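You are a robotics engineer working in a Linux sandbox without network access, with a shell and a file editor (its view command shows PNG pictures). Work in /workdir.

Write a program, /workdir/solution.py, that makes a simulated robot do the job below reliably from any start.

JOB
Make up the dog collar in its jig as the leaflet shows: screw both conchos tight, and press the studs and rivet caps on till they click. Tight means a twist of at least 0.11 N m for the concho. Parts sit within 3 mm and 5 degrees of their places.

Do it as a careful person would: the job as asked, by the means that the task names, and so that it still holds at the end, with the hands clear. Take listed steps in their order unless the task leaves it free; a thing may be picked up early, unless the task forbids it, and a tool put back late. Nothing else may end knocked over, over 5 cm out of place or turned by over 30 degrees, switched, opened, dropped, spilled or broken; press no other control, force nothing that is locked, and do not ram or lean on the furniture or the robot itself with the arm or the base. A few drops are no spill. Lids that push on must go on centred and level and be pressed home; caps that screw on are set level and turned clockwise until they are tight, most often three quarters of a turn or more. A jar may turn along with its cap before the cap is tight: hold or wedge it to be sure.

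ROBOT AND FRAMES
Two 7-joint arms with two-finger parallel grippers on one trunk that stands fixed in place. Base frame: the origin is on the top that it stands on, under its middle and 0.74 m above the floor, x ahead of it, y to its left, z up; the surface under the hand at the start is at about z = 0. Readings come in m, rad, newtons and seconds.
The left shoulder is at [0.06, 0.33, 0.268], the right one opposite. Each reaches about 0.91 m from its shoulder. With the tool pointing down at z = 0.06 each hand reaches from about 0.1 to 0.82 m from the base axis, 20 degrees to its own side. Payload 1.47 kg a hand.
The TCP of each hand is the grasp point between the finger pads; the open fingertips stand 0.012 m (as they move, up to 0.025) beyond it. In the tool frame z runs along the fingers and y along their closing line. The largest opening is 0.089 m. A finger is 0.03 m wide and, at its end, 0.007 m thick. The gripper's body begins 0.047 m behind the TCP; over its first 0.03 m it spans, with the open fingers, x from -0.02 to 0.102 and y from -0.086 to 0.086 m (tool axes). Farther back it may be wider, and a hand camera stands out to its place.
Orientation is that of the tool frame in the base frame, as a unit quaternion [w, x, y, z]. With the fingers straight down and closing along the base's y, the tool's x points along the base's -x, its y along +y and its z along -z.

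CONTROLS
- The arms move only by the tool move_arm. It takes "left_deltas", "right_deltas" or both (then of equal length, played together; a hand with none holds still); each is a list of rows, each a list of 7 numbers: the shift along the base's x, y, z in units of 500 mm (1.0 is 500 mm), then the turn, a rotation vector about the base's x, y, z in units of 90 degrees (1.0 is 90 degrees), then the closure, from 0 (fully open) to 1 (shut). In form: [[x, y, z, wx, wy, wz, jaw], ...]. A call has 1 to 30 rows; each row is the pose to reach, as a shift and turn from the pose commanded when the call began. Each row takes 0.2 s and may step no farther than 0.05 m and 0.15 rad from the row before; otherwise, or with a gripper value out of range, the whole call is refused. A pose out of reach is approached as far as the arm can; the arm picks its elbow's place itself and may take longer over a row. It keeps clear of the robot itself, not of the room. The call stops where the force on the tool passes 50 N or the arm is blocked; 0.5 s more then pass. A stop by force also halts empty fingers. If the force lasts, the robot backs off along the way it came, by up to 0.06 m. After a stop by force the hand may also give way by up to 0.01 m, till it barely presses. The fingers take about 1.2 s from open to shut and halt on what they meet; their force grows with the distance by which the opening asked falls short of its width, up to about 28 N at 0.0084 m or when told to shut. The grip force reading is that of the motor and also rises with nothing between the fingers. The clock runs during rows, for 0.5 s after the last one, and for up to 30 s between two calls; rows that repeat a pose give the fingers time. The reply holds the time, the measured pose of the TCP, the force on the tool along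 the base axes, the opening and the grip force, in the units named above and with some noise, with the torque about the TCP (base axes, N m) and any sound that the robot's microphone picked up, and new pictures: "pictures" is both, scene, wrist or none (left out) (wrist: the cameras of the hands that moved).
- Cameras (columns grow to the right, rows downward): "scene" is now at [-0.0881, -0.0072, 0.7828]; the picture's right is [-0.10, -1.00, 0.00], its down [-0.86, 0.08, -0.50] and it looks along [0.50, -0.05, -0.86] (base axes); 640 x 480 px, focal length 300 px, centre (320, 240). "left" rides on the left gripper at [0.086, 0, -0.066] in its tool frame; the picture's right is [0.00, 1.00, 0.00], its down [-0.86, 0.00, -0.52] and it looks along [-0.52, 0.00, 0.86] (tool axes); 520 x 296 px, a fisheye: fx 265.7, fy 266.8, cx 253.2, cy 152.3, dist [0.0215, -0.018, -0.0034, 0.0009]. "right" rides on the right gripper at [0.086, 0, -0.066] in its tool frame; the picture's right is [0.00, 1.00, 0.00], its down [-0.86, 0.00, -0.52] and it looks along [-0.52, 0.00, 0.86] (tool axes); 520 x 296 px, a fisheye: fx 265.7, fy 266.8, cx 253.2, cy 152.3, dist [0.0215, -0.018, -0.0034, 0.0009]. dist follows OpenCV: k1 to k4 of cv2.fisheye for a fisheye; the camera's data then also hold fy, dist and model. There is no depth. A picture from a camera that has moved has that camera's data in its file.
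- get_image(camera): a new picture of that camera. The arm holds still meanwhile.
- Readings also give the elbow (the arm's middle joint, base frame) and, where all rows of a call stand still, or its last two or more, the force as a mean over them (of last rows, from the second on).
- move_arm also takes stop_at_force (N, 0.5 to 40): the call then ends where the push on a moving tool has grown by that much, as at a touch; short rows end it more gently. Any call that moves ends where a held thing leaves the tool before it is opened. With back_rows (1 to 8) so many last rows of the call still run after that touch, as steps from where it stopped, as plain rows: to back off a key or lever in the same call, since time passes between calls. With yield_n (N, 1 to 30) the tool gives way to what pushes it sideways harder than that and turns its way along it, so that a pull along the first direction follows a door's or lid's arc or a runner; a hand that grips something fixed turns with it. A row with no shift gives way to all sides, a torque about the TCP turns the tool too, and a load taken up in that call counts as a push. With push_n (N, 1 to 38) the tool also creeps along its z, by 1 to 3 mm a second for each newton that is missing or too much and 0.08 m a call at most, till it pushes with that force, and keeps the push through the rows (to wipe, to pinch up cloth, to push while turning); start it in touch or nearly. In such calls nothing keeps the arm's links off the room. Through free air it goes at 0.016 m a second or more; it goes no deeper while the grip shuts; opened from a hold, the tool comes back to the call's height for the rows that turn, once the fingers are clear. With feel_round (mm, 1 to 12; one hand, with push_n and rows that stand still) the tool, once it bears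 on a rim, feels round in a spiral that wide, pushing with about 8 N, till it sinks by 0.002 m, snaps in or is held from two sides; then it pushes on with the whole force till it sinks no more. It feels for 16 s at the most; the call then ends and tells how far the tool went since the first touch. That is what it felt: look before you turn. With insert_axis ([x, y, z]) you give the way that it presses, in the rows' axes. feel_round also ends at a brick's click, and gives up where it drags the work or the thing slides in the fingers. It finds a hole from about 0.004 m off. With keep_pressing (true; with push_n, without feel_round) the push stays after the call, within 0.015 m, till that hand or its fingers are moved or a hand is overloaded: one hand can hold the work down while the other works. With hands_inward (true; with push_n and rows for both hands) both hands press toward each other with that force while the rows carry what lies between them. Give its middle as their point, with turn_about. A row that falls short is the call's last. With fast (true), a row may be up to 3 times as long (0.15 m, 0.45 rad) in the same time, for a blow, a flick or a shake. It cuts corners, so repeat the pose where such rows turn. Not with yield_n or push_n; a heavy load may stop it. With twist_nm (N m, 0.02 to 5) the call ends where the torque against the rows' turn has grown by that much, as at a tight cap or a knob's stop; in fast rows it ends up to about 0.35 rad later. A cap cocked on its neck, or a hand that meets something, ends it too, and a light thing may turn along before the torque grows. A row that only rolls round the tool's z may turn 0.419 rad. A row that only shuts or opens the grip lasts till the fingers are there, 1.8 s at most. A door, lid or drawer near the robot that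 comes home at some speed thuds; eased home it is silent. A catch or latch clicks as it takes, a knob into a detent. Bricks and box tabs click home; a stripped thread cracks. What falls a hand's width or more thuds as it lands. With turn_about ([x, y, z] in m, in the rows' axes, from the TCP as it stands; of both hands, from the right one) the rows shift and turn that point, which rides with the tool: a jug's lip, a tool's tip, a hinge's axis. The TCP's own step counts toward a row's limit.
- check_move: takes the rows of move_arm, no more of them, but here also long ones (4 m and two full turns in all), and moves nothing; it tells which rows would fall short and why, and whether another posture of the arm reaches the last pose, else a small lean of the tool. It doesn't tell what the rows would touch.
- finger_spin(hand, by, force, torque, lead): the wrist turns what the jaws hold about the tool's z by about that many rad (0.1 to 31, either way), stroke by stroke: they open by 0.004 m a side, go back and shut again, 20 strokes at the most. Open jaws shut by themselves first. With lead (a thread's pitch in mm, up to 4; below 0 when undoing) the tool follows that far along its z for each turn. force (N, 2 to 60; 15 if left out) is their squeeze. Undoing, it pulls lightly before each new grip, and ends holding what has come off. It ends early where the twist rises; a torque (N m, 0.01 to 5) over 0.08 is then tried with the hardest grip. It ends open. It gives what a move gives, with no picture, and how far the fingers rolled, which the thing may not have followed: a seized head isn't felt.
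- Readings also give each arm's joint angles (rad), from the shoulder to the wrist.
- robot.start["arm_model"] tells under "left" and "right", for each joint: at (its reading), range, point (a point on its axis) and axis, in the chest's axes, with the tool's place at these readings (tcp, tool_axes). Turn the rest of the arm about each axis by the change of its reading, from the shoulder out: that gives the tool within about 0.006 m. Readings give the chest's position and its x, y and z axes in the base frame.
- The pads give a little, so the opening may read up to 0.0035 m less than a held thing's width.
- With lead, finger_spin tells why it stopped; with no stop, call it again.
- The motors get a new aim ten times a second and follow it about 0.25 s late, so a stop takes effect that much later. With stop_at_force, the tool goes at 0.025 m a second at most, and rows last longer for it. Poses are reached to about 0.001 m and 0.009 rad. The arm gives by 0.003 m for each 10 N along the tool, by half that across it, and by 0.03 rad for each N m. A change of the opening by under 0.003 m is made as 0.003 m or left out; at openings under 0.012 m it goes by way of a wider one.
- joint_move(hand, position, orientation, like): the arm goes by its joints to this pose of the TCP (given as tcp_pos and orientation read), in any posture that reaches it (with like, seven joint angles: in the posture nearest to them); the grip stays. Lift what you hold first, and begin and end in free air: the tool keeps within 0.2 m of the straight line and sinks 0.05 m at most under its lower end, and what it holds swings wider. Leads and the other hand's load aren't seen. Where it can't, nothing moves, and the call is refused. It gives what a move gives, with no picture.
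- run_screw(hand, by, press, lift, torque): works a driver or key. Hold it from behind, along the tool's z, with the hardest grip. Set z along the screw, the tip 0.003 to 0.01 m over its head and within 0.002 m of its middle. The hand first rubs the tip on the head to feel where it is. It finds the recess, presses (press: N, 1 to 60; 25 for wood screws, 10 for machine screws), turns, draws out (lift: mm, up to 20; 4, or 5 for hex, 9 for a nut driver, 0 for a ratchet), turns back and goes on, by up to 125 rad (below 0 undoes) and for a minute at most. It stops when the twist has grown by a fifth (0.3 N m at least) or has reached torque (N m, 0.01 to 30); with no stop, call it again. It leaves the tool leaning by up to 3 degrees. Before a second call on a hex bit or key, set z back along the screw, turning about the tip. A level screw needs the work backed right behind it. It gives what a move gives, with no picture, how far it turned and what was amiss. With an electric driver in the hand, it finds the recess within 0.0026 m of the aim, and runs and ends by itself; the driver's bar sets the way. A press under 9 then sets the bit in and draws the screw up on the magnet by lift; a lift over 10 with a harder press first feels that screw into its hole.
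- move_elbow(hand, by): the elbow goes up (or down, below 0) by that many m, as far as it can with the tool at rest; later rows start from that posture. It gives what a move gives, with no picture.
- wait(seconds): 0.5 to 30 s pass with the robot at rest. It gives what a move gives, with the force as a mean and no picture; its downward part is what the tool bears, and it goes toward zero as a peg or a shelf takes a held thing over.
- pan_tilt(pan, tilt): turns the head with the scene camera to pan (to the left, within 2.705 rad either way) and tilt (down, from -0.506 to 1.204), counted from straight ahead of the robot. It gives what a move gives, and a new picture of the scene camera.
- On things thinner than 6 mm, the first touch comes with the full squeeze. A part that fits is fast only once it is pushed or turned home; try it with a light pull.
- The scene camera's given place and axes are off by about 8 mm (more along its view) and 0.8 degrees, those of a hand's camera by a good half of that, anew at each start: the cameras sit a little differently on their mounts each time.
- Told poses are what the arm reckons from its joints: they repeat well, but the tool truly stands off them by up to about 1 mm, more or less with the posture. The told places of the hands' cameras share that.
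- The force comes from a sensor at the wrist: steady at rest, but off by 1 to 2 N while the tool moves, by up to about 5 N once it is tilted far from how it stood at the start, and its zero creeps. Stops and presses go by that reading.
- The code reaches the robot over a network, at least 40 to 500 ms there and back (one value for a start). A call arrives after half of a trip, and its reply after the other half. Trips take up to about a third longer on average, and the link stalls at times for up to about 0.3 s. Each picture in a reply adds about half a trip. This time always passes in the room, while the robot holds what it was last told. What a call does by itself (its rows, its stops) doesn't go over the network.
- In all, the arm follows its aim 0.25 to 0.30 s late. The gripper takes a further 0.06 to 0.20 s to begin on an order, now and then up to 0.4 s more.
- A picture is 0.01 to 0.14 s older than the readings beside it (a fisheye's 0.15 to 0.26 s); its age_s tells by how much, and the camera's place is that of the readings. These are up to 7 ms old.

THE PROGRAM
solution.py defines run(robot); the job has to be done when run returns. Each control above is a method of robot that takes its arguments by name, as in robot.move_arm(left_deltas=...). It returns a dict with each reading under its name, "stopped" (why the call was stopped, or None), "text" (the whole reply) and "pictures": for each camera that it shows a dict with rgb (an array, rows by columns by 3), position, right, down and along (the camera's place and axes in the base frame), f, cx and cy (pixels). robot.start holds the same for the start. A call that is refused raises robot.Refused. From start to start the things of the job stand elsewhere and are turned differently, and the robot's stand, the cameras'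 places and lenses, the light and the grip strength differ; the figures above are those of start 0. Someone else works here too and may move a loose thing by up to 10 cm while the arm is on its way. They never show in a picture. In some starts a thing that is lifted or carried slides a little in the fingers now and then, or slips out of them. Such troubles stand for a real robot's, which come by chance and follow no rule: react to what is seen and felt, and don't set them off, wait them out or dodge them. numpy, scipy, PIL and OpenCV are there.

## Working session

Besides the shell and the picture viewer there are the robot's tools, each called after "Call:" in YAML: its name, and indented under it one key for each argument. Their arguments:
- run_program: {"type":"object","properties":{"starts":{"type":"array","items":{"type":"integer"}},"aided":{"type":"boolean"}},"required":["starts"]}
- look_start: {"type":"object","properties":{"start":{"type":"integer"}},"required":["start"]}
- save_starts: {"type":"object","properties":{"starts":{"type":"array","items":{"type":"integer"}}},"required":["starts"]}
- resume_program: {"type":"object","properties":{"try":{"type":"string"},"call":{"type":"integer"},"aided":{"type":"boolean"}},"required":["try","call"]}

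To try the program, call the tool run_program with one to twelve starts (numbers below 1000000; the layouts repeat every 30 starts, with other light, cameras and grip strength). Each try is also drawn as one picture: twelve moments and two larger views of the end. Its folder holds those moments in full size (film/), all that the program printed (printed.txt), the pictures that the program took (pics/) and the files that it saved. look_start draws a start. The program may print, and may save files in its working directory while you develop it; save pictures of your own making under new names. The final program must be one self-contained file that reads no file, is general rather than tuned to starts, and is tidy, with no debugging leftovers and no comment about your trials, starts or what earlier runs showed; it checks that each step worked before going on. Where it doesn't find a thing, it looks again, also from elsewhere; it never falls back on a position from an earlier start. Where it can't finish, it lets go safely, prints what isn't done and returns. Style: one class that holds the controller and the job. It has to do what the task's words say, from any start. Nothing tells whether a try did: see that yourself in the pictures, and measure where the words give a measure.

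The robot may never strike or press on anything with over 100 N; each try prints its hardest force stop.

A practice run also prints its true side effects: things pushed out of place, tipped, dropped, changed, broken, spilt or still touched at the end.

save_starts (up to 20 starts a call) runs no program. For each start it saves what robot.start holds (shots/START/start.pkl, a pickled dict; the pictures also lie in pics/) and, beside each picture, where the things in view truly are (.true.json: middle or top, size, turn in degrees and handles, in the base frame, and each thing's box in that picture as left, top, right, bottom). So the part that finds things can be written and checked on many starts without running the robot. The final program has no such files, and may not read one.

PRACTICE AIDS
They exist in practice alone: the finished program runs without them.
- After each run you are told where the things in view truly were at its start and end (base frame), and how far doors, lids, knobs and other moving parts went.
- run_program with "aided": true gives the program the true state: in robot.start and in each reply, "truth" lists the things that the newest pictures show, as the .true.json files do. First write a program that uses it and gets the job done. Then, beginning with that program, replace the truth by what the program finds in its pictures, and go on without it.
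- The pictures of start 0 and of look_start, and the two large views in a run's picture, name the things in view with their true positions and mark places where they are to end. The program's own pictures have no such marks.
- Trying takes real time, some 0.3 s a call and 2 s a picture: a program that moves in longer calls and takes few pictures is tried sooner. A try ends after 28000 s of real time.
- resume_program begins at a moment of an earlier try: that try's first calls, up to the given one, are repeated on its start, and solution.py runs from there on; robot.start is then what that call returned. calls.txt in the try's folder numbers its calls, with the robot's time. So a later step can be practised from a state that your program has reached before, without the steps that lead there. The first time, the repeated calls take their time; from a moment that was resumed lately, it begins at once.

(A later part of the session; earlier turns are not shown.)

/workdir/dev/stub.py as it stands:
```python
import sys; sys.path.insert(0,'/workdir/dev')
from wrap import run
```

Call:
run_program:
  starts: [210,211,212,213,214,215,216,217,218,219]

```text
start 210: the program ran to its end; ended at 1699 s after 662 calls; force stops 0; side effects: none; picture: runs/032_start210/film.png
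truly, at the start (base frame, m): tan face strap middle [0.363, -0.055, 0.024], turned -90.0 degrees; brass collar plate middle [0.288, 0.02, 0.022], turned -90.0 degrees; red rosette middle [0.288, -0.155, 0.023], turned -90.0 degrees; red rosette middle [0.288, -0.215, 0.023], turned -90.0 degrees; lead ring tab middle [0.361, 0.207, 0.036], turned -90.0 degrees; rivet cap middle [0.412, -0.116, 0.006], turned 85.0 degrees; rivet cap middle [0.32, 0.012, 0.018], turned 167.0 degrees; concho middle [0.412, 0.069, 0.007], turned -167.0 degrees; concho middle [0.393, -0.396, 0.013], turned 108.0 degrees; cone stud middle [0.365, 0.292, 0.006], turned 19.0 degrees; cone stud middle [0.321, 0.04, 0.019], turned -9.0 degrees; cone stud middle [0.317, 0.109, 0.019], turned 178.0 degrees; cone stud middle [0.408, -0.35, 0.007], turned 123.0 degrees; cone stud middle [0.391, -0.294, 0.019], turned 97.0 degrees; cone stud middle [0.325, -0.267, 0.019], turned -73.0 degrees; collar leaflet middle [0.565, 0.056, 0.133], turned -89.0 degrees
truly, at the end (base frame, m): tan face strap middle [0.212, -0.042, 0.018], turned -90.0 degrees; brass collar plate middle [0.211, -0.043, 0.021], turned -90.0 degrees; red rosette middle [0.211, 0.053, 0.021], turned -97.0 degrees; red rosette middle [0.211, -0.139, 0.021], turned -91.0 degrees; lead ring tab middle [0.21, 0.132, 0.034], turned -90.0 degrees; rivet cap middle [0.211, -0.067, 0.028], turned 1.0 degrees; rivet cap middle [0.211, -0.019, 0.028], turned -93.0 degrees; concho middle [0.211, 0.053, 0.029], turned 100.0 degrees; concho middle [0.211, -0.139, 0.029], turned -29.0 degrees; cone stud middle [0.211, 0.015, 0.029], turned 33.0 degrees; cone stud middle [0.21, 0.091, 0.029], turned 177.0 degrees; cone stud middle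 [0.21, 0.123, 0.033], turned 46.0 degrees; cone stud middle [0.211, -0.209, 0.029], turned -19.0 degrees; cone stud middle [0.211, -0.177, 0.029], turned -54.0 degrees; cone stud middle [0.211, -0.101, 0.029], turned 178.0 degrees; folded orange t-shirt middle [0.113, 0.716, 0.029], turned -89.0 degrees
The collar is made up.

start 211: the program ran to its end; ended at 1363 s after 589 calls; force stops 0; side effects: none; picture: runs/032_start211/film.png
truly, at the start (base frame, m): tan face strap middle [0.363, -0.055, 0.024], turned -90.0 degrees; brass collar plate middle [0.288, 0.02, 0.022], turned -90.0 degrees; red rosette middle [0.288, -0.155, 0.023], turned -90.0 degrees; red rosette middle [0.288, -0.215, 0.023], turned -90.0 degrees; lead ring tab middle [0.361, 0.207, 0.036], turned -90.0 degrees; rivet cap middle [0.441, 0.093, 0.006], turned -99.0 degrees; rivet cap middle [0.305, 0.113, 0.018], turned 4.0 degrees; concho middle [0.425, -0.187, 0.007], turned 152.0 degrees; concho middle [0.266, -0.314, 0.019], turned -10.0 degrees; cone stud middle [0.375, 0.254, 0.019], turned -11.0 degrees; cone stud middle [0.428, -0.049, 0.007], turned -93.0 degrees; cone stud middle [0.433, -0.137, 0.007], turned 134.0 degrees; cone stud middle [0.258, -0.257, 0.019], turned -89.0 degrees; cone stud middle [0.279, -0.377, 0.019], turned 65.0 degrees; cone stud middle [0.22, -0.375, 0.019], turned -162.0 degrees; collar leaflet middle [0.583, -0.07, 0.133], turned -92.0 degrees
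truly, at the end (base frame, m): tan face strap middle [0.21, -0.042, 0.018], turned -90.0 degrees; brass collar plate middle [0.211, -0.044, 0.021], turned -90.0 degrees; red rosette middle [0.209, 0.053, 0.021], turned -89.0 degrees; red rosette middle [0.211, -0.139, 0.021], turned -91.0 degrees; lead ring tab middle [0.209, 0.132, 0.034], turned -90.0 degrees; rivet cap middle [0.21, -0.067, 0.028], turned -139.0 degrees; rivet cap middle [0.21, -0.019, 0.028], turned -49.0 degrees; concho middle [0.21, 0.053, 0.029], turned 57.0 degrees; concho middle [0.21, -0.139, 0.029], turned 105.0 degrees; cone stud middle [0.21, 0.015, 0.029], turned -11.0 degrees; cone stud middle [0.21, -0.101, 0.029], turned -7.0 degrees; cone stud middle [0.21, -0.209, 0.029], turned -140.0 degrees; folded orange t-shirt middle [0.113, 0.716, 0.029], turned -89.0 degrees; folded orange t-shirt middle [0.13, 0.721, 0.009], turned -91.0 degrees; orange t-shirt middle [0.536, 0.753, 0.048], its own corners (two of the hem, then the upper outer ends) [[0.443, 0.745, 0.007], [0.547, 0.771, 0.006], [0.456, 0.627, 0.016], [0.468, 0.812, 0.005]], the middle of its top edge [0.646, 0.721, 0.008], 12% lying open; washing box middle [0.545, 0.73, 0.043], turned -90.0 degrees
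The collar is made up.

start 212: the program ran to its end; ended at 1427 s after 629 calls; force stops 0; side effects: none; picture: runs/032_start212/film.png
truly, at the start (base frame, m): tan face strap middle [0.363, -0.055, 0.024], turned -90.0 degrees; brass collar plate middle [0.288, 0.02, 0.022], turned -90.0 degrees; red rosette middle [0.288, -0.155, 0.023], turned -90.0 degrees; red rosette middle [0.288, -0.215, 0.023], turned -90.0 degrees; lead ring tab middle [0.361, 0.207, 0.036], turned -90.0 degrees; rivet cap middle [0.411, -0.046, 0.006], turned -87.0 degrees; rivet cap middle [0.413, 0.017, 0.006], turned -143.0 degrees; concho middle [0.409, -0.166, 0.012], turned -92.0 degrees; concho middle [0.27, -0.368, 0.019], turned -93.0 degrees; cone stud middle [0.213, 0.267, 0.019], turned -79.0 degrees; cone stud middle [0.288, 0.19, 0.021], turned 90.0 degrees; cone stud middle [0.429, 0.188, 0.007], turned -36.0 degrees; cone stud middle [0.422, -0.273, 0.006], turned -3.0 degrees; cone stud middle [0.394, -0.397, 0.007], turned -22.0 degrees; cone stud middle [0.267, -0.331, 0.019], turned 25.0 degrees; collar leaflet middle [0.572, 0.034, 0.133], turned -89.0 degrees
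truly, at the end (base frame, m): tan face strap middle [0.21, -0.043, 0.018], turned -90.0 degrees; brass collar plate middle [0.209, -0.043, 0.021], turned -89.0 degrees; red rosette middle [0.21, 0.053, 0.021], turned -90.0 degrees; red rosette middle [0.21, -0.14, 0.021], turned -90.0 degrees; lead ring tab middle [0.21, 0.132, 0.034], turned -90.0 degrees; rivet cap middle [0.21, -0.019, 0.028], turned -180.0 degrees; rivet cap middle [0.21, -0.067, 0.028], turned 134.0 degrees; concho middle [0.21, -0.139, 0.029], turned -114.0 degrees; concho middle [0.21, 0.053, 0.029], turned -107.0 degrees; cone stud middle [0.209, 0.091, 0.029], turned 121.0 degrees; cone stud middle [0.209, 0.123, 0.033], turned 169.0 degrees; cone stud middle [0.21, 0.015, 0.029], turned -151.0 degrees; cone stud middle [0.21, -0.209, 0.029], turned 1.0 degrees; cone stud middle [0.21, -0.101, 0.029], turned -169.0 degrees; folded orange t-shirt middle [0.113, 0.716, 0.029], turned -89.0 degrees; folded orange t-shirt middle [0.13, 0.721, 0.009], turned -91.0 degrees
The collar is made up.

start 213: the program ran to its end; ended at 1709 s after 741 calls; force stops 1, the hardest at 72 N; side effects: none; picture: runs/032_start213/film.png
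truly, at the start (base frame, m): tan face strap middle [0.363, -0.055, 0.024], turned -90.0 degrees; brass collar plate middle [0.288, 0.02, 0.022], turned -90.0 degrees; red rosette middle [0.288, -0.155, 0.023], turned -90.0 degrees; red rosette middle [0.288, -0.215, 0.023], turned -90.0 degrees; lead ring tab middle [0.361, 0.207, 0.036], turned -90.0 degrees; rivet cap middle [0.461, 0.203, 0.006], turned -157.0 degrees; rivet cap middle [0.413, 0.086, 0.006], turned 100.0 degrees; concho middle [0.439, -0.082, 0.007], turned 102.0 degrees; concho middle [0.395, -0.405, 0.007], turned -67.0 degrees; cone stud middle [0.426, 0.271, 0.007], turned -137.0 degrees; cone stud middle [0.408, 0.155, 0.007], turned -72.0 degrees; cone stud middle [0.305, 0.097, 0.019], turned 32.0 degrees; cone stud middle [0.271, -0.257, 0.019], turned -179.0 degrees; cone stud middle [0.224, -0.45, 0.007], turned -114.0 degrees; cone stud middle [0.319, -0.298, 0.019], turned -122.0 degrees; collar leaflet middle [0.55, -0.109, 0.133], turned -90.0 degrees
truly, at the end (base frame, m): tan face strap middle [0.21, -0.042, 0.018], turned -90.0 degrees; brass collar plate middle [0.209, -0.043, 0.021], turned -90.0 degrees; red rosette middle [0.21, 0.054, 0.021], turned -90.0 degrees; red rosette middle [0.21, -0.139, 0.021], turned -91.0 degrees; lead ring tab middle [0.211, 0.133, 0.034], turned -90.0 degrees; rivet cap middle [0.21, -0.067, 0.028], turned 139.0 degrees; rivet cap middle [0.21, -0.019, 0.028], turned 20.0 degrees; concho middle [0.21, 0.053, 0.029], turned 25.0 degrees; concho middle [0.21, -0.139, 0.029], turned -129.0 degrees; cone stud middle [0.21, 0.015, 0.029], turned 23.0 degrees; cone stud middle [0.21, -0.209, 0.029], turned 30.0 degrees; cone stud middle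 [0.21, -0.101, 0.029], turned -15.0 degrees; folded orange t-shirt middle [0.113, 0.716, 0.029], turned -89.0 degrees; folded orange t-shirt middle [0.13, 0.721, 0.009], turned -91.0 degrees; orange t-shirt middle [0.536, 0.753, 0.048], its own corners (two of the hem, then the upper outer ends) [[0.443, 0.745, 0.007], [0.547, 0.771, 0.006], [0.456, 0.627, 0.016], [0.468, 0.812, 0.005]], the middle of its top edge [0.646, 0.721, 0.008], 12% lying open; washing box middle [0.545, 0.73, 0.043], turned -90.0 degrees
Setback: no hand can get there.
Setback: no hand can get there.
Setback: no clear route for the right arm.
Setback: no clear route for the right arm.
Setback: no clear route for the right arm.
Setback: no clear route for the right arm.
Setback: the stud is not where it was expected.
The collar is made up.

start 214: the program ran to its end; ended at 1367 s after 601 calls; force stops 0; side effects: none; picture: runs/032_start214/film.png
truly, at the start (base frame, m): tan face strap middle [0.413, -0.005, 0.024], turned -90.0 degrees; brass collar plate middle [0.338, 0.07, 0.022], turned -90.0 degrees; red rosette middle [0.338, -0.105, 0.023], turned -90.0 degrees; red rosette middle [0.338, -0.165, 0.023], turned -90.0 degrees; lead ring tab middle [0.411, 0.257, 0.036], turned -90.0 degrees; rivet cap middle [0.503, -0.107, 0.006], turned 18.0 degrees; rivet cap middle [0.366, 0.173, 0.018], turned -131.0 degrees; concho middle [0.36, -0.005, 0.019], turned -163.0 degrees; concho middle [0.459, -0.254, 0.013], turned 40.0 degrees; cone stud middle [0.265, 0.336, 0.006], turned 145.0 degrees; cone stud middle [0.458, 0.161, 0.007], turned 73.0 degrees; cone stud middle [0.499, 0.014, 0.007], turned -44.0 degrees; cone stud middle [0.466, -0.312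, 0.009], turned -19.0 degrees; cone stud middle [0.41, -0.295, 0.019], turned -137.0 degrees; cone stud middle [0.4, -0.255, 0.021], turned 90.0 degrees; cream sewing spool middle [0.37, -0.43, 0.022], turned -90.0 degrees
truly, at the end (base frame, m): tan face strap middle [0.261, 0.006, 0.018], turned -90.0 degrees; brass collar plate middle [0.26, 0.007, 0.021], turned -90.0 degrees; red rosette middle [0.26, 0.102, 0.021], turned -91.0 degrees; red rosette middle [0.261, -0.089, 0.021], turned -90.0 degrees; lead ring tab middle [0.26, 0.182, 0.034], turned -91.0 degrees; rivet cap middle [0.26, -0.017, 0.028], turned 31.0 degrees; rivet cap middle [0.26, 0.031, 0.028], turned -180.0 degrees; concho middle [0.26, 0.103, 0.029], turned 110.0 degrees; concho middle [0.26, -0.089, 0.029], turned -2.0 degrees; cone stud middle [0.261, -0.159, 0.029], turned 80.0 degrees; cone stud middle [0.26, 0.065, 0.029], turned 81.0 degrees; cone stud middle [0.26, -0.051, 0.029], turned -109.0 degrees; cone stud middle [0.26, -0.127, 0.029], turned 166.0 degrees; folded orange t-shirt middle [0.163, 0.766, 0.029], turned -89.0 degrees; folded orange t-shirt middle [0.18, 0.771, 0.009], turned -91.0 degrees
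The collar is made up.

start 215: the program ran to its end; ended at 1548 s after 612 calls; force stops 0; side effects: none; picture: runs/032_start215/film.png
truly, at the start (base frame, m): tan face strap middle [0.413, -0.005, 0.024], turned -90.0 degrees; brass collar plate middle [0.338, 0.07, 0.022], turned -90.0 degrees; red rosette middle [0.338, -0.105, 0.023], turned -90.0 degrees; red rosette middle [0.338, -0.165, 0.023], turned -90.0 degrees; lead ring tab middle [0.411, 0.257, 0.036], turned -90.0 degrees; rivet cap middle [0.474, -0.088, 0.006], turned 31.0 degrees; rivet cap middle [0.344, 0.252, 0.018], turned -39.0 degrees; concho middle [0.472, 0.065, 0.007], turned 29.0 degrees; concho middle [0.405, -0.258, 0.019], turned 166.0 degrees; cone stud middle [0.425, 0.31, 0.019], turned 55.0 degrees; cone stud middle [0.371, 0.22, 0.019], turned -71.0 degrees; cone stud middle [0.469, 0.224, 0.007], turned -108.0 degrees; cone stud middle [0.338, -0.351, 0.007], turned -98.0 degrees; cone stud middle [0.382, -0.359, 0.007], turned -175.0 degrees; cone stud middle [0.463, -0.211, 0.007], turned -73.0 degrees; collar board middle [0.33, -0.005, 0.013], turned -90.0 degrees
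truly, at the end (base frame, m): tan face strap middle [0.26, 0.008, 0.018], turned -90.0 degrees; brass collar plate middle [0.259, 0.007, 0.021], turned -90.0 degrees; red rosette middle [0.26, 0.103, 0.021], turned -90.0 degrees; red rosette middle [0.26, -0.089, 0.021], turned -90.0 degrees; lead ring tab middle [0.259, 0.182, 0.034], turned -89.0 degrees; rivet cap middle [0.26, 0.031, 0.028], turned 20.0 degrees; rivet cap middle [0.26, -0.017, 0.028], turned -107.0 degrees; concho middle [0.26, 0.103, 0.029], turned -61.0 degrees; concho middle [0.26, -0.089, 0.029], turned -167.0 degrees; cone stud middle [0.26, 0.065, 0.029], turned -161.0 degrees; cone stud middle [0.26, 0.173, 0.033], turned 162.0 degrees; cone stud middle [0.26, 0.141, 0.029], turned 131.0 degrees; cone stud middle [0.26, -0.159, 0.029], turned 19.0 degrees; cone stud middle [0.26, -0.051, 0.029], turned 177.0 degrees; folded orange t-shirt middle [0.163, 0.766, 0.029], turned -89.0 degrees; folded orange t-shirt middle [0.18, 0.771, 0.009], turned -91.0 degrees
The collar is made up.

start 216: the program ran to its end; ended at 1825 s after 688 calls; force stops 0; side effects: none; picture: runs/032_start216/film.png
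truly, at the start (base frame, m): tan face strap middle [0.413, -0.005, 0.024], turned -90.0 degrees; brass collar plate middle [0.338, 0.07, 0.022], turned -90.0 degrees; red rosette middle [0.338, -0.105, 0.023], turned -90.0 degrees; red rosette middle [0.338, -0.165, 0.023], turned -90.0 degrees; lead ring tab middle [0.411, 0.257, 0.036], turned -90.0 degrees; rivet cap middle [0.48, -0.064, 0.006], turned -92.0 degrees; rivet cap middle [0.464, -0.149, 0.006], turned 7.0 degrees; concho middle [0.488, 0.112, 0.007], turned -64.0 degrees; concho middle [0.46, -0.272, 0.007], turned -38.0 degrees; cone stud middle [0.461, 0.334, 0.007], turned 38.0 degrees; cone stud middle [0.486, 0.171, 0.007], turned -121.0 degrees; cone stud middle [0.337, 0.247, 0.019], turned 113.0 degrees; cone stud middle [0.337, -0.351, 0.006], turned -8.0 degrees; cone stud middle [0.372, -0.304, 0.019], turned 159.0 degrees; cone stud middle [0.358, -0.355, 0.007], turned 94.0 degrees; collar leaflet middle [0.632, -0.052, 0.133], turned -92.0 degrees
truly, at the end (base frame, m): tan face strap middle [0.26, 0.007, 0.018], turned -90.0 degrees; brass collar plate middle [0.259, 0.007, 0.021], turned -90.0 degrees; red rosette middle [0.259, 0.103, 0.021], turned -90.0 degrees; red rosette middle [0.26, -0.089, 0.021], turned -91.0 degrees; lead ring tab middle [0.26, 0.182, 0.034], turned -90.0 degrees; rivet cap middle [0.26, 0.031, 0.028], turned -58.0 degrees; rivet cap middle [0.26, -0.017, 0.028], turned 27.0 degrees; concho middle [0.26, 0.103, 0.029], turned -68.0 degrees; concho middle [0.26, -0.089, 0.029], turned 35.0 degrees; cone stud middle [0.26, -0.051, 0.029], turned -24.0 degrees; cone stud middle [0.26, -0.159, 0.029], turned -165.0 degrees; cone stud middle [0.26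, 0.065, 0.029], turned 44.0 degrees; folded orange t-shirt middle [0.163, 0.766, 0.029], turned -89.0 degrees; folded orange t-shirt middle [0.18, 0.771, 0.009], turned -91.0 degrees
Setback: the part slipped out of the fingers.
Setback: the cap is not where it was expected.
Setback: the fingers did not close on the part as planned.
Setback: the stud is not where it was expected.
The collar is made up.

start 217: the program ran to its end; ended at 1626 s after 744 calls; force stops 0; side effects: none; picture: runs/032_start217/film.png
truly, at the start (base frame, m): tan face strap middle [0.363, -0.105, 0.024], turned -90.0 degrees; brass collar plate middle [0.288, -0.03, 0.022], turned -90.0 degrees; red rosette middle [0.288, -0.205, 0.023], turned -90.0 degrees; red rosette middle [0.288, -0.265, 0.023], turned -90.0 degrees; lead ring tab middle [0.361, 0.157, 0.036], turned -90.0 degrees; rivet cap middle [0.405, 0.152, 0.006], turned 18.0 degrees; rivet cap middle [0.46, -0.213, 0.006], turned 75.0 degrees; concho middle [0.423, 0.042, 0.007], turned -137.0 degrees; concho middle [0.351, -0.392, 0.019], turned 37.0 degrees; cone stud middle [0.277, 0.241, 0.007], turned 159.0 degrees; cone stud middle [0.437, -0.159, 0.007], turned 39.0 degrees; cone stud middle [0.429, -0.069, 0.007], turned 159.0 degrees; cone stud middle [0.248, -0.452, 0.007], turned -178.0 degrees; cone stud middle [0.337, -0.453, 0.009], turned -97.0 degrees; cone stud middle [0.38, -0.334, 0.019], turned -155.0 degrees; collar leaflet middle [0.586, -0.009, 0.133], turned -89.0 degrees
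truly, at the end (base frame, m): tan face strap middle [0.211, -0.094, 0.018], turned -90.0 degrees; brass collar plate middle [0.211, -0.093, 0.021], turned -90.0 degrees; red rosette middle [0.21, 0.003, 0.021], turned -90.0 degrees; red rosette middle [0.211, -0.189, 0.021], turned -90.0 degrees; lead ring tab middle [0.211, 0.083, 0.034], turned -90.0 degrees; rivet cap middle [0.21, -0.117, 0.028], turned -117.0 degrees; rivet cap middle [0.21, -0.069, 0.028], turned 74.0 degrees; concho middle [0.21, 0.003, 0.029], turned -52.0 degrees; concho middle [0.21, -0.189, 0.029], turned 63.0 degrees; cone stud middle [0.21, 0.073, 0.033], turned -17.0 degrees; cone stud middle [0.21, -0.035, 0.029], turned -148.0 degrees; cone stud middle [0.21, 0.041, 0.029], turned 41.0 degrees; cone stud middle [0.21, -0.259, 0.029], turned -16.0 degrees; cone stud middle [0.21, -0.151, 0.029], turned 11.0 degrees; folded orange t-shirt middle [0.113, 0.666, 0.029], turned -89.0 degrees; folded orange t-shirt middle [0.13, 0.671, 0.009], turned -91.0 degrees
Setback: the concho is not where it was expected.
Setback: the part slipped out of the fingers.
The collar is made up.

start 218: the program ran to its end; ended at 1584 s after 644 calls; force stops 0; side effects: none; picture: runs/032_start218/film.png
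truly, at the start (base frame, m): tan face strap middle [0.413, -0.005, 0.024], turned -90.0 degrees; brass collar plate middle [0.338, 0.07, 0.022], turned -90.0 degrees; red rosette middle [0.338, -0.105, 0.023], turned -90.0 degrees; red rosette middle [0.338, -0.165, 0.023], turned -90.0 degrees; lead ring tab middle [0.411, 0.257, 0.036], turned -90.0 degrees; rivet cap middle [0.46, 0.213, 0.006], turned -80.0 degrees; rivet cap middle [0.48, -0.083, 0.006], turned 173.0 degrees; concho middle [0.49, 0.142, 0.007], turned -135.0 degrees; concho middle [0.368, -0.349, 0.007], turned 106.0 degrees; cone stud middle [0.482, 0.263, 0.007], turned 150.0 degrees; cone stud middle [0.327, 0.185, 0.019], turned 104.0 degrees; cone stud middle [0.46, 0.061, 0.007], turned 55.0 degrees; cone stud middle [0.455, -0.235, 0.006], turned 3.0 degrees; cone stud middle [0.319, -0.241, 0.019], turned 10.0 degrees; cone stud middle [0.34, -0.308, 0.019], turned -57.0 degrees; cream sewing spool middle [0.37, -0.43, 0.022], turned -90.0 degrees
truly, at the end (base frame, m): tan face strap middle [0.259, 0.007, 0.018], turned -90.0 degrees; brass collar plate middle [0.26, 0.007, 0.021], turned -90.0 degrees; red rosette middle [0.259, 0.103, 0.021], turned -94.0 degrees; red rosette middle [0.26, -0.089, 0.021], turned -89.0 degrees; lead ring tab middle [0.26, 0.182, 0.034], turned -90.0 degrees; rivet cap middle [0.26, 0.031, 0.028], turned -161.0 degrees; rivet cap middle [0.26, -0.017, 0.028], turned 113.0 degrees; concho middle [0.26, 0.103, 0.029], turned 144.0 degrees; concho middle [0.26, -0.089, 0.029], turned 101.0 degrees; cone stud middle [0.26, 0.065, 0.029], turned 96.0 degrees; cone stud middle [0.26, -0.159, 0.029], turned 95.0 degrees; cone stud middle [0.26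, -0.051, 0.029], turned -148.0 degrees; cone stud middle [0.26, -0.127, 0.029], turned 180.0 degrees; folded orange t-shirt middle [0.163, 0.766, 0.029], turned -89.0 degrees; folded orange t-shirt middle [0.18, 0.771, 0.009], turned -91.0 degrees
Setback: the fingers met something on their way down.
The collar is made up.

start 219: the program ran to its end; ended at 1507 s after 641 calls; force stops 0; side effects: none; picture: runs/032_start219/film.png
truly, at the start (base frame, m): tan face strap middle [0.363, -0.005, 0.024], turned -90.0 degrees; brass collar plate middle [0.288, 0.07, 0.022], turned -90.0 degrees; red rosette middle [0.288, -0.105, 0.023], turned -90.0 degrees; red rosette middle [0.288, -0.165, 0.023], turned -90.0 degrees; lead ring tab middle [0.361, 0.257, 0.036], turned -90.0 degrees; rivet cap middle [0.413, -0.03, 0.006], turned 15.0 degrees; rivet cap middle [0.421, 0.082, 0.006], turned -172.0 degrees; concho middle [0.314, 0.0, 0.019], turned 5.0 degrees; concho middle [0.411, -0.233, 0.007], turned -83.0 degrees; cone stud middle [0.331, 0.312, 0.019], turned -64.0 degrees; cone stud middle [0.294, 0.253, 0.019], turned 39.0 degrees; cone stud middle [0.451, 0.252, 0.007], turned 144.0 degrees; cone stud middle [0.261, -0.314, 0.019], turned -85.0 degrees; cone stud middle [0.319, -0.234, 0.019], turned 77.0 degrees; cone stud middle [0.298, -0.306, 0.019], turned 160.0 degrees; collar leaflet middle [0.559, -0.005, 0.133], turned -90.0 degrees
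truly, at the end (base frame, m): tan face strap middle [0.211, 0.007, 0.018], turned -90.0 degrees; brass collar plate middle [0.21, 0.007, 0.021], turned -90.0 degrees; red rosette middle [0.21, 0.103, 0.021], turned -90.0 degrees; red rosette middle [0.21, -0.089, 0.021], turned -90.0 degrees; lead ring tab middle [0.211, 0.183, 0.034], turned -90.0 degrees; rivet cap middle [0.21, 0.031, 0.028], turned -68.0 degrees; rivet cap middle [0.21, -0.017, 0.028], turned 154.0 degrees; concho middle [0.21, 0.103, 0.029], turned 15.0 degrees; concho middle [0.21, -0.089, 0.029], turned -6.0 degrees; cone stud middle [0.21, 0.065, 0.029], turned 73.0 degrees; cone stud middle [0.21, -0.159, 0.029], turned -17.0 degrees; cone stud middle [0.21, -0.051, 0.029], turned 84.0 degrees; folded orange t-shirt middle [0.113, 0.766, 0.029], turned -89.0 degrees; folded orange t-shirt middle [0.13, 0.771, 0.009], turned -91.0 degrees
Setback: the fingers met something on their way down.
Setback: the part slipped out of the fingers.
Setback: the fingers did not close on the part as planned.
Setback: the stud is not where it was expected.
The collar is made up.
```

```bash
cd /workdir; ls runs/032_start213 runs/032_start213/film; grep -v "move_arm$\|joint_move$" runs/032_start213/calls.txt | head -30; cat runs/032_start213/printed.txt; ls runs/032_start213/pics | wc -l
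```

```text
runs/032_start213:
calls.txt
film
film.png
pics
printed.txt
solution.py

runs/032_start213/film:
00_0s.png
01_41s.png
02_85s.png
03_152s.png
04_213s.png
05_297s.png
06_542s.png
07_828s.png
08_1075s.png
09_1257s.png
10_1474s.png
11_1709s.png
6 12.7 s pan_tilt
191 426.3 s finger_spin
195 487.2 s finger_spin
271 685.5 s finger_spin
275 745.9 s finger_spin
Setback: no hand can get there.
Setback: no hand can get there.
Setback: no clear route for the right arm.
Setback: no clear route for the right arm.
Setback: no clear route for the right arm.
Setback: no clear route for the right arm.
Setback: the stud is not where it was expected.
The collar is made up.
306
```

View /workdir/runs/032_start213/film.png

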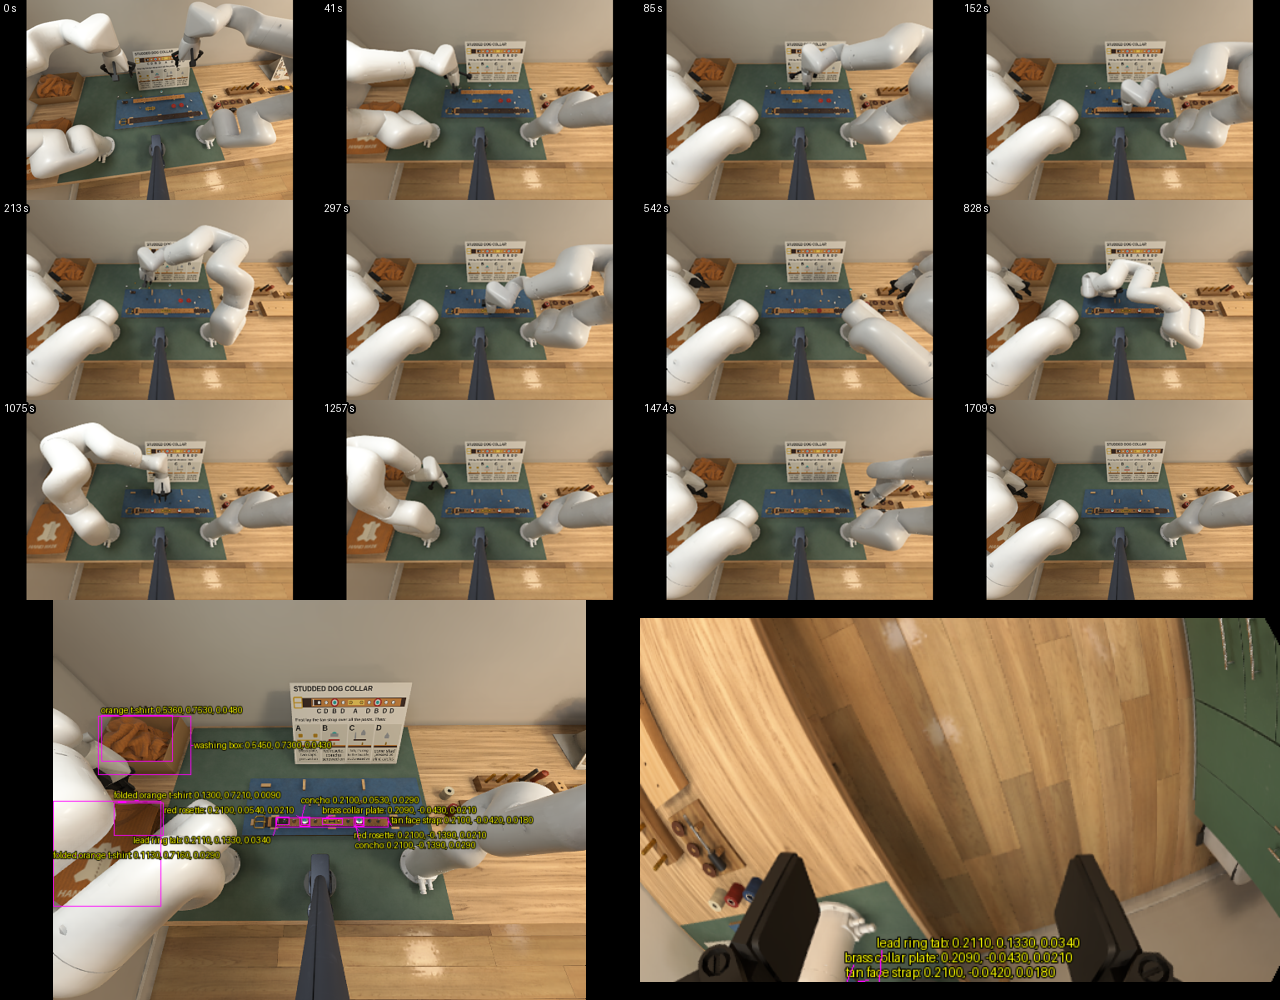

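```bash
cd /workdir/dev; cp stub.py ../solution.py; cat cfg.json
```

```text
{"bad":14,"time":3000}
```

Call:
run_program:
  starts: [213,219]
  aided: true

```text
start 213: the program ran to its end; ended at 1725 s after 744 calls; force stops 0; side effects: none; picture: runs/033_start213/film.png
truly, at the start (base frame, m): tan face strap middle [0.363, -0.055, 0.024], turned -90.0 degrees; brass collar plate middle [0.288, 0.02, 0.022], turned -90.0 degrees; red rosette middle [0.288, -0.155, 0.023], turned -90.0 degrees; red rosette middle [0.288, -0.215, 0.023], turned -90.0 degrees; lead ring tab middle [0.361, 0.207, 0.036], turned -90.0 degrees; rivet cap middle [0.461, 0.203, 0.006], turned -157.0 degrees; rivet cap middle [0.413, 0.086, 0.006], turned 100.0 degrees; concho middle [0.439, -0.082, 0.007], turned 102.0 degrees; concho middle [0.395, -0.405, 0.007], turned -67.0 degrees; cone stud middle [0.426, 0.271, 0.007], turned -137.0 degrees; cone stud middle [0.408, 0.155, 0.007], turned -72.0 degrees; cone stud middle [0.305, 0.097, 0.019], turned 32.0 degrees; cone stud middle [0.271, -0.257, 0.019], turned -179.0 degrees; cone stud middle [0.224, -0.45, 0.007], turned -114.0 degrees; cone stud middle [0.319, -0.298, 0.019], turned -122.0 degrees; collar leaflet middle [0.55, -0.109, 0.133], turned -90.0 degrees
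truly, at the end (base frame, m): tan face strap middle [0.208, -0.043, 0.018], turned -90.0 degrees; brass collar plate middle [0.209, -0.043, 0.021], turned -91.0 degrees; red rosette middle [0.209, 0.053, 0.021], turned -90.0 degrees; red rosette middle [0.209, -0.139, 0.021], turned -91.0 degrees; lead ring tab middle [0.209, 0.132, 0.034], turned -91.0 degrees; rivet cap middle [0.209, -0.067, 0.028], turned 143.0 degrees; rivet cap middle [0.209, -0.019, 0.028], turned 11.0 degrees; concho middle [0.209, 0.053, 0.029], turned 11.0 degrees; concho middle [0.209, -0.139, 0.029], turned -15.0 degrees; cone stud middle [0.209, 0.015, 0.029], turned -16.0 degrees; cone stud middle [0.209, -0.209, 0.029], turned -117.0 degrees; cone stud middle [0.209, -0.101, 0.029], turned -31.0 degrees; folded orange t-shirt middle [0.113, 0.716, 0.029], turned -89.0 degrees; folded orange t-shirt middle [0.13, 0.721, 0.009], turned -91.0 degrees; orange t-shirt middle [0.536, 0.753, 0.048], its own corners (two of the hem, then the upper outer ends) [[0.443, 0.745, 0.007], [0.547, 0.771, 0.006], [0.456, 0.627, 0.016], [0.468, 0.812, 0.005]], the middle of its top edge [0.646, 0.721, 0.008], 12% lying open; washing box middle [0.545, 0.73, 0.043], turned -90.0 degrees
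Setback: the fingers did not close on the part as planned.
Setback: the concho is not where it was expected.
Setback: no hand can get there.
Setback: no hand can get there.
Setback: no clear route for the right arm.
The collar is made up.

start 219: the program ran to its end; ended at 1490 s after 626 calls; force stops 0; side effects: none; picture: runs/033_start219/film.png
truly, at the start (base frame, m): tan face strap middle [0.363, -0.005, 0.024], turned -90.0 degrees; brass collar plate middle [0.288, 0.07, 0.022], turned -90.0 degrees; red rosette middle [0.288, -0.105, 0.023], turned -90.0 degrees; red rosette middle [0.288, -0.165, 0.023], turned -90.0 degrees; lead ring tab middle [0.361, 0.257, 0.036], turned -90.0 degrees; rivet cap middle [0.413, -0.03, 0.006], turned 15.0 degrees; rivet cap middle [0.421, 0.082, 0.006], turned -172.0 degrees; concho middle [0.314, 0.0, 0.019], turned 5.0 degrees; concho middle [0.411, -0.233, 0.007], turned -83.0 degrees; cone stud middle [0.331, 0.312, 0.019], turned -64.0 degrees; cone stud middle [0.294, 0.253, 0.019], turned 39.0 degrees; cone stud middle [0.451, 0.252, 0.007], turned 144.0 degrees; cone stud middle [0.261, -0.314, 0.019], turned -85.0 degrees; cone stud middle [0.319, -0.234, 0.019], turned 77.0 degrees; cone stud middle [0.298, -0.306, 0.019], turned 160.0 degrees; collar leaflet middle [0.559, -0.005, 0.133], turned -90.0 degrees
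truly, at the end (base frame, m): tan face strap middle [0.209, 0.007, 0.018], turned -90.0 degrees; brass collar plate middle [0.209, 0.007, 0.021], turned -90.0 degrees; red rosette middle [0.209, 0.103, 0.021], turned -92.0 degrees; red rosette middle [0.209, -0.089, 0.021], turned -90.0 degrees; lead ring tab middle [0.209, 0.182, 0.034], turned -91.0 degrees; rivet cap middle [0.209, -0.017, 0.028], turned -73.0 degrees; rivet cap middle [0.209, 0.031, 0.028], turned 111.0 degrees; concho middle [0.209, 0.103, 0.029], turned -2.0 degrees; concho middle [0.209, -0.089, 0.029], turned 0.0 degrees; cone stud middle [0.209, -0.159, 0.029], turned -141.0 degrees; cone stud middle [0.209, 0.065, 0.029], turned 36.0 degrees; cone stud middle [0.209, -0.051, 0.029], turned 8.0 degrees; folded orange t-shirt middle [0.113, 0.766, 0.029], turned -89.0 degrees; folded orange t-shirt middle [0.13, 0.771, 0.009], turned -91.0 degrees
Setback: the fingers did not close on the part as planned.
Setback: the stud is not where it was expected.
The collar is made up.
```

```bash
cd /workdir/dev; grep -v "^    fit\|register\|pressed\|gauged" ../runs/033_start213/log.txt | grep -B3 -A8 "SETBACK" | cut -c1-220 | head -80; echo; grep -v "^    fit\|register\|pressed\|gauged" ../runs/033_start219/log.txt | grep -B4 -A5 "SETBACK" | cut -c1-220
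```

```text
== 246 t=598 cpu=123 fasten concho on post 8
 examined 252 <concho [374.5 -77.8  19.1] tilt 1 az 137 q 0.77 d 0.28> TRUE concho [374. -78.  19.] tilt 0 yaw -24.0 err [0.5 0.2 0.1]
 closed 263 left aim [374.2 -78.   38.4] at [374.3 -78.1  38.1] x [-0.23, -0.97, 0.0] width 34.1 for 25.0
!! SETBACK 263 fasten fetch take_part take_part close_on close_on the fingers did not close on the part as planned
== 264 t=636 cpu=128 fasten concho on post 8
!! SETBACK 276 fasten fetch examine examine the concho is not where it was expected
== 276 t=658 cpu=131 fasten concho on post 8
 examined 282 <concho [ 290.3 -120.5   19.2] tilt 1 az 74 q 0.84 d 0.37> TRUE concho [ 290. -121.   19.] tilt 0 yaw -4.0 err [0.3 0.5 0.2]
 closed 288 left aim [ 290.2 -120.7   38.5] at [ 290.4 -121.1   38.7] x [-0.02, -1.0, 0.0] width 24.8 for 25.0
 holds [-0.4  0.  19.5] [0.0, 0.0, -1.0] direct True margin 9.0
 felt 296 True calls 2 aim [ 208.8 -139.3   50.5] at [ 209.3 -139.4   51.9] entered<53.5 grip [-1.2  0.  20. ]
 let go 297 at [ 209.3 -139.4   51.9] lean -0 <concho [ 209.4 -138.2   24.5] tilt 0 az 180 q 0.84 d 0.37> F [0.2, -0.3, 0.4]
   . 301 finger_spin [ 209.5 -138.6   52.8] [0.0, -0.3, 0.1] fingers rolled: 13.998 | strokes: 6
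   . 305 finger_spin [ 207.6 -139.1   59.8] [0.1, -0.2, 0.4] fingers rolled: 10.14 | strokes: 5 | stopped: the grip shut on nothing
--
== 620 t=1413 cpu=190 make_room stud on post 10
== 620 t=1413 cpu=190 fasten stud on post 10
 examined 633 <stud [ 224.4 -449.9    6.9] tilt 89 az 155 q 0.24 d 0.07> TRUE stud [ 224. -450.    7.] tilt 90 yaw -114.0 err [ 0.4  0.1 -0.1]
!! SETBACK 633 fasten fetch take_part take_part plan_part choose no hand can get there
== 634 t=1456 cpu=201 fasten stud on post 10
 examined 644 <stud [ 224.4 -449.9    6.9] tilt 89 az 155 q 0.27 d 0.05> TRUE stud [ 224. -450.    7.] tilt 90 yaw -114.0 err [ 0.4  0.1 -0.1]
!! SETBACK 644 fasten fetch take_part take_part plan_part choose no hand can get there
== 645 t=1493 cpu=217 fasten stud on post 10
 examined 655 <stud [ 224.5 -449.9    6.8] tilt 90 az 154 q 0.25 d 0.15> TRUE stud [ 224. -450.    7.] tilt 90 yaw -114.0 err [ 0.5  0.1 -0.2]
 NUDGE 655 <stud [ 224.5 -449.9    6.8] tilt 90 az 154 q 0.25 d 0.15>
 nudged 665 [ 231.9 -437.    88.2] <stud [ 228.3 -440.6    6.8] tilt 90 az 154 q 0.25 d 0.15>
== 665 t=1552 cpu=235 fasten stud on post 10
 examined 677 <stud [ 231.9 -433.6    6.8] tilt 90 az 157 q 0.27 d 0.29> TRUE stud [ 232. -434.    7.] tilt 90 yaw 66.0 err [-0.1  0.4 -0.2]
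 closed 685 right aim [ 224.4 -430.    27.6] at [ 224.5 -430.    27.8] x [-0.91, 0.39, -0.09] width 13.6 for 13.6
 holds [-6.1  0.  21.6] [1.0, 0.0, -0.09] direct False margin 9.0
   REFUSED 688 joint_move it found no way there; nothing moved
   REFUSED 691 joint_move it found no way there; nothing moved
   REFUSED 693 joint_move it found no way there; nothing moved
!! SETBACK 693 fasten set_down travel no clear route for the right arm
   REFUSED 694 joint_move it found no way there; nothing moved
   REFUSED 696 joint_move it found no way there; nothing moved
 let go 703 at [336.4 -57.7  38.8] lean 60 <stud [325.3 -46.6  20. ] tilt 25 az 135 q 0.27 d 0.29> F [0.4, -0.3, -0.2]
== 705 t=1650 cpu=261 fasten stud on post 10
 examined 712 <stud [328.7 -49.4  21. ] tilt 0 az 116 q 0.49 d 0.14> TRUE stud [329. -50.  21.] tilt 0 yaw -32.0 err [-0.3  0.6  0. ]
 closed 722 left aim [328.3 -50.   38.4] at [328.3 -49.9  38.4] x [1.0, -0.08, 0.0] width 13.6 for 13.6
 holds [-0.   0.  17.4] [0.0, 0.0, -1.0] direct True margin 9.0
 felt 730 True calls 2 aim [ 208.8 -208.8   46.8] at [ 208.8 -208.9   47.1] entered<50.1 grip [-0.1  0.  17.3]

 let go 273 at [209.5 181.8  46.2] lean 0 tab F [0.2, 0.2, 0.2]
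== 278 t=786 cpu=128 fasten stud on post 1
 examined 284 <stud [294.  252.6  18.8] tilt 90 az 41 q 0.55 d 0.50> TRUE stud [294. 252.  19.] tilt 90 yaw -51.0 err [-0.   0.6 -0.2]
 closed 291 right aim [298.7 256.5  39.7] at [298.6 256.8  39.5] x [0.75, 0.66, 0.0] width 22.8 for 13.6
!! SETBACK 291 fasten fetch take_part take_part close_on close_on the fingers did not close on the part as planned
== 292 t=815 cpu=131 fasten stud on post 1
 examined 298 <stud [331.6 312.5  18.8] tilt 90 az -66 q 0.46 d 0.23> TRUE stud [331. 312.  19.] tilt 90 yaw 26.0 err [ 0.6  0.5 -0.2]
 closed 304 right aim [334.9 304.8  39.6] at [334.7 304.8  40.4] x [0.41, -0.91, -0.09] width 13.6 for 13.6
 holds [-6.1  0.  22.2] [1.0, 0.0, -0.09] direct False margin 9.0
 let go 310 at [346.3  50.3  39.7] lean 60 <stud [350.4  34.7  20. ] tilt 25 az -75 q 0.46 d 0.23> F [-0.2, -0.5, 0.7]
--
 felt 338 True calls 8 aim [208.1 174.7  52.9] at [208.7 173.2  52.8] entered<55.9 grip [-0.9  0.  19.4]
 let go 339 at [208.7 173.2  52.8] lean -0 <stud [208.6 172.3  24.5] tilt 0 az -0 q 0.51 d 0.30> F [0.3, 0.4, 0.1]
== 350 t=930 cpu=140 make_room stud on post 2
== 350 t=930 cpu=140 fasten stud on post 2
!! SETBACK 362 fasten fetch examine examine the stud is not where it was expected
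== 362 t=952 cpu=142 fasten stud on post 2
 examined 368 <stud [246.1 187.2  18.8] tilt 90 az -34 q 0.43 d 0.54> TRUE stud [246. 187.  19.] tilt 90 yaw -125.0 err [ 0.1  0.2 -0.2]
 closed 374 right aim [252.4 186.4  39.7] at [252.4 186.5  39.5] x [0.94, -0.33, 0.0] width 15.2 for 13.6
 holds [-6.2  0.  20.7] [1.0, 0.0, 0.0] direct False margin 9.0
 let go 380 at [332.9  19.9  36.6] lean 68 <stud [337.3   3.6  20. ] tilt 22 az -75 q 0.43 d 0.54> F [-0.3, -0.4, 1.0]
```

```bash
cd /workdir/runs/032_start213; ls pics | sed -n '240,306p' | grep json | tr '\n' ' '; cat pics/$(ls pics | grep json | tail -1); echo; sed -n '555,700p' calls.txt | awk '{printf "%s:%s%s ", $1,$2,substr($4,1,1)}'
```

```text
646_right.json 648_right.json 651_right.json 653_right.json 655_right.json 657_right.json 660_right.json 663_right.json 665_right.json 667_right.json 669_right.json 671_right.json 685_right.json 687_right.json 689_right.json 691_right.json 693_right.json 697_right.json 726_right.json 729_right.json 731_right.json 733_right.json 735_right.json 737_right.json 739_right.json 742_right.json 744_right.json 746_right.json 761_right.json 763_right.json 765_right.json 771_left.json 778_left.json {"position": [0.2096, -0.2957, 0.1392], "right": [-1.0, -0.0077, -0.0035], "down": [-0.0084, 0.8531, 0.5218], "along": [-0.0011, 0.5218, -0.8531], "f": 265.7, "cx": 253.2, "cy": 152.3, "fy": 266.8, "dist": [0.0215, -0.018, -0.0034, 0.0009], "model": "fisheye", "age_s": 0.243}
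555:1275.3m 556:1277.1j 557:1278.1m 558:1281.9j 559:1282.9m 560:1286.3j 561:1287.3m 562:1290.5m 563:1293.1m 564:1295.0m 565:1296.4m 566:1297.8m 567:1299.5j 568:1300.5m 569:1301.6m 570:1303.8m 571:1304.8m 572:1305.7m 573:1307.7m 574:1309.5m 575:1310.6m 576:1312.6m 577:1314.9m 578:1316.4m 579:1317.8m 580:1319.2m 581:1320.8m 582:1322.8m 583:1323.8m 584:1327.2j 585:1330.0j 586:1332.7j 587:1335.1j 588:1336.1m 589:1342.1j 590:1343.2m 591:1348.0j 592:1349.1m 593:1354.8j 594:1355.8m 595:1361.3j 596:1362.3m 597:1370.1m 598:1371.5j 599:1372.5m 600:1377.7j 601:1378.7m 602:1381.6j 603:1382.6m 604:1391.1j 605:1392.1m 606:1399.4j 607:1400.5m 608:1409.4m 609:1411.1j 610:1412.1m 611:1418.5j 612:1419.5m 613:1422.0j 614:1423.1m 615:1429.2j 616:1430.2m 617:1440.6j 618:1441.8m 619:1454.1j 620:1458.3j 621:1459.3j 622:1462.9m 623:1465.6m 624:1467.6m 625:1468.6m 626:1472.1m 627:1473.7m 628:1476.3j 629:1480.5j 630:1481.6j 631:1483.8m 632:1488.6j 633:1489.7m 634:1492.5j 635:1493.6m 636:1498.3j 637:1499.3m 638:1507.0j 639:1508.0m 640:1519.6j 641:1522.9j 642:1524.0j 643:1525.0m 644:1528.2m 645:1530.8m 646:1532.7m 647:1533.9m 648:1535.3m 649:1539.8j 650:1540.8j 651:1541.9j 652:1544.3j 653:1561.8m 654:1563.4m 655:1564.6m 656:1566.5j 657:1570.2j 658:1571.3j 659:1573.3m 660:1575.8j 661:1578.1j 662:1579.1m 663:1581.6j 664:1582.6m 665:1584.3j 666:1585.4m 667:1588.0j 668:1589.0m 669:1593.5j 670:1594.5m 671:1597.3j 672:1598.3m 673:1600.5j 674:1602.5j 675:1603.6m 676:1607.0j 677:1608.0m 678:1612.0j 679:1613.0m 680:1616.2m 681:1618.8m 682:1620.7m 683:1621.9m 684:1623.3m 685:1626.6j 686:1628.4j 687:1630.5m 688:1632.1m 689:1633.9m 690:1635.2m 691:1636.0m 692:1637.1j 693:1639.2m 694:1642.5j 695:1643.5m 696:1645.6j 697:1646.6m 698:1651.9j 699:1653.7j 700:1657.0j 
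```

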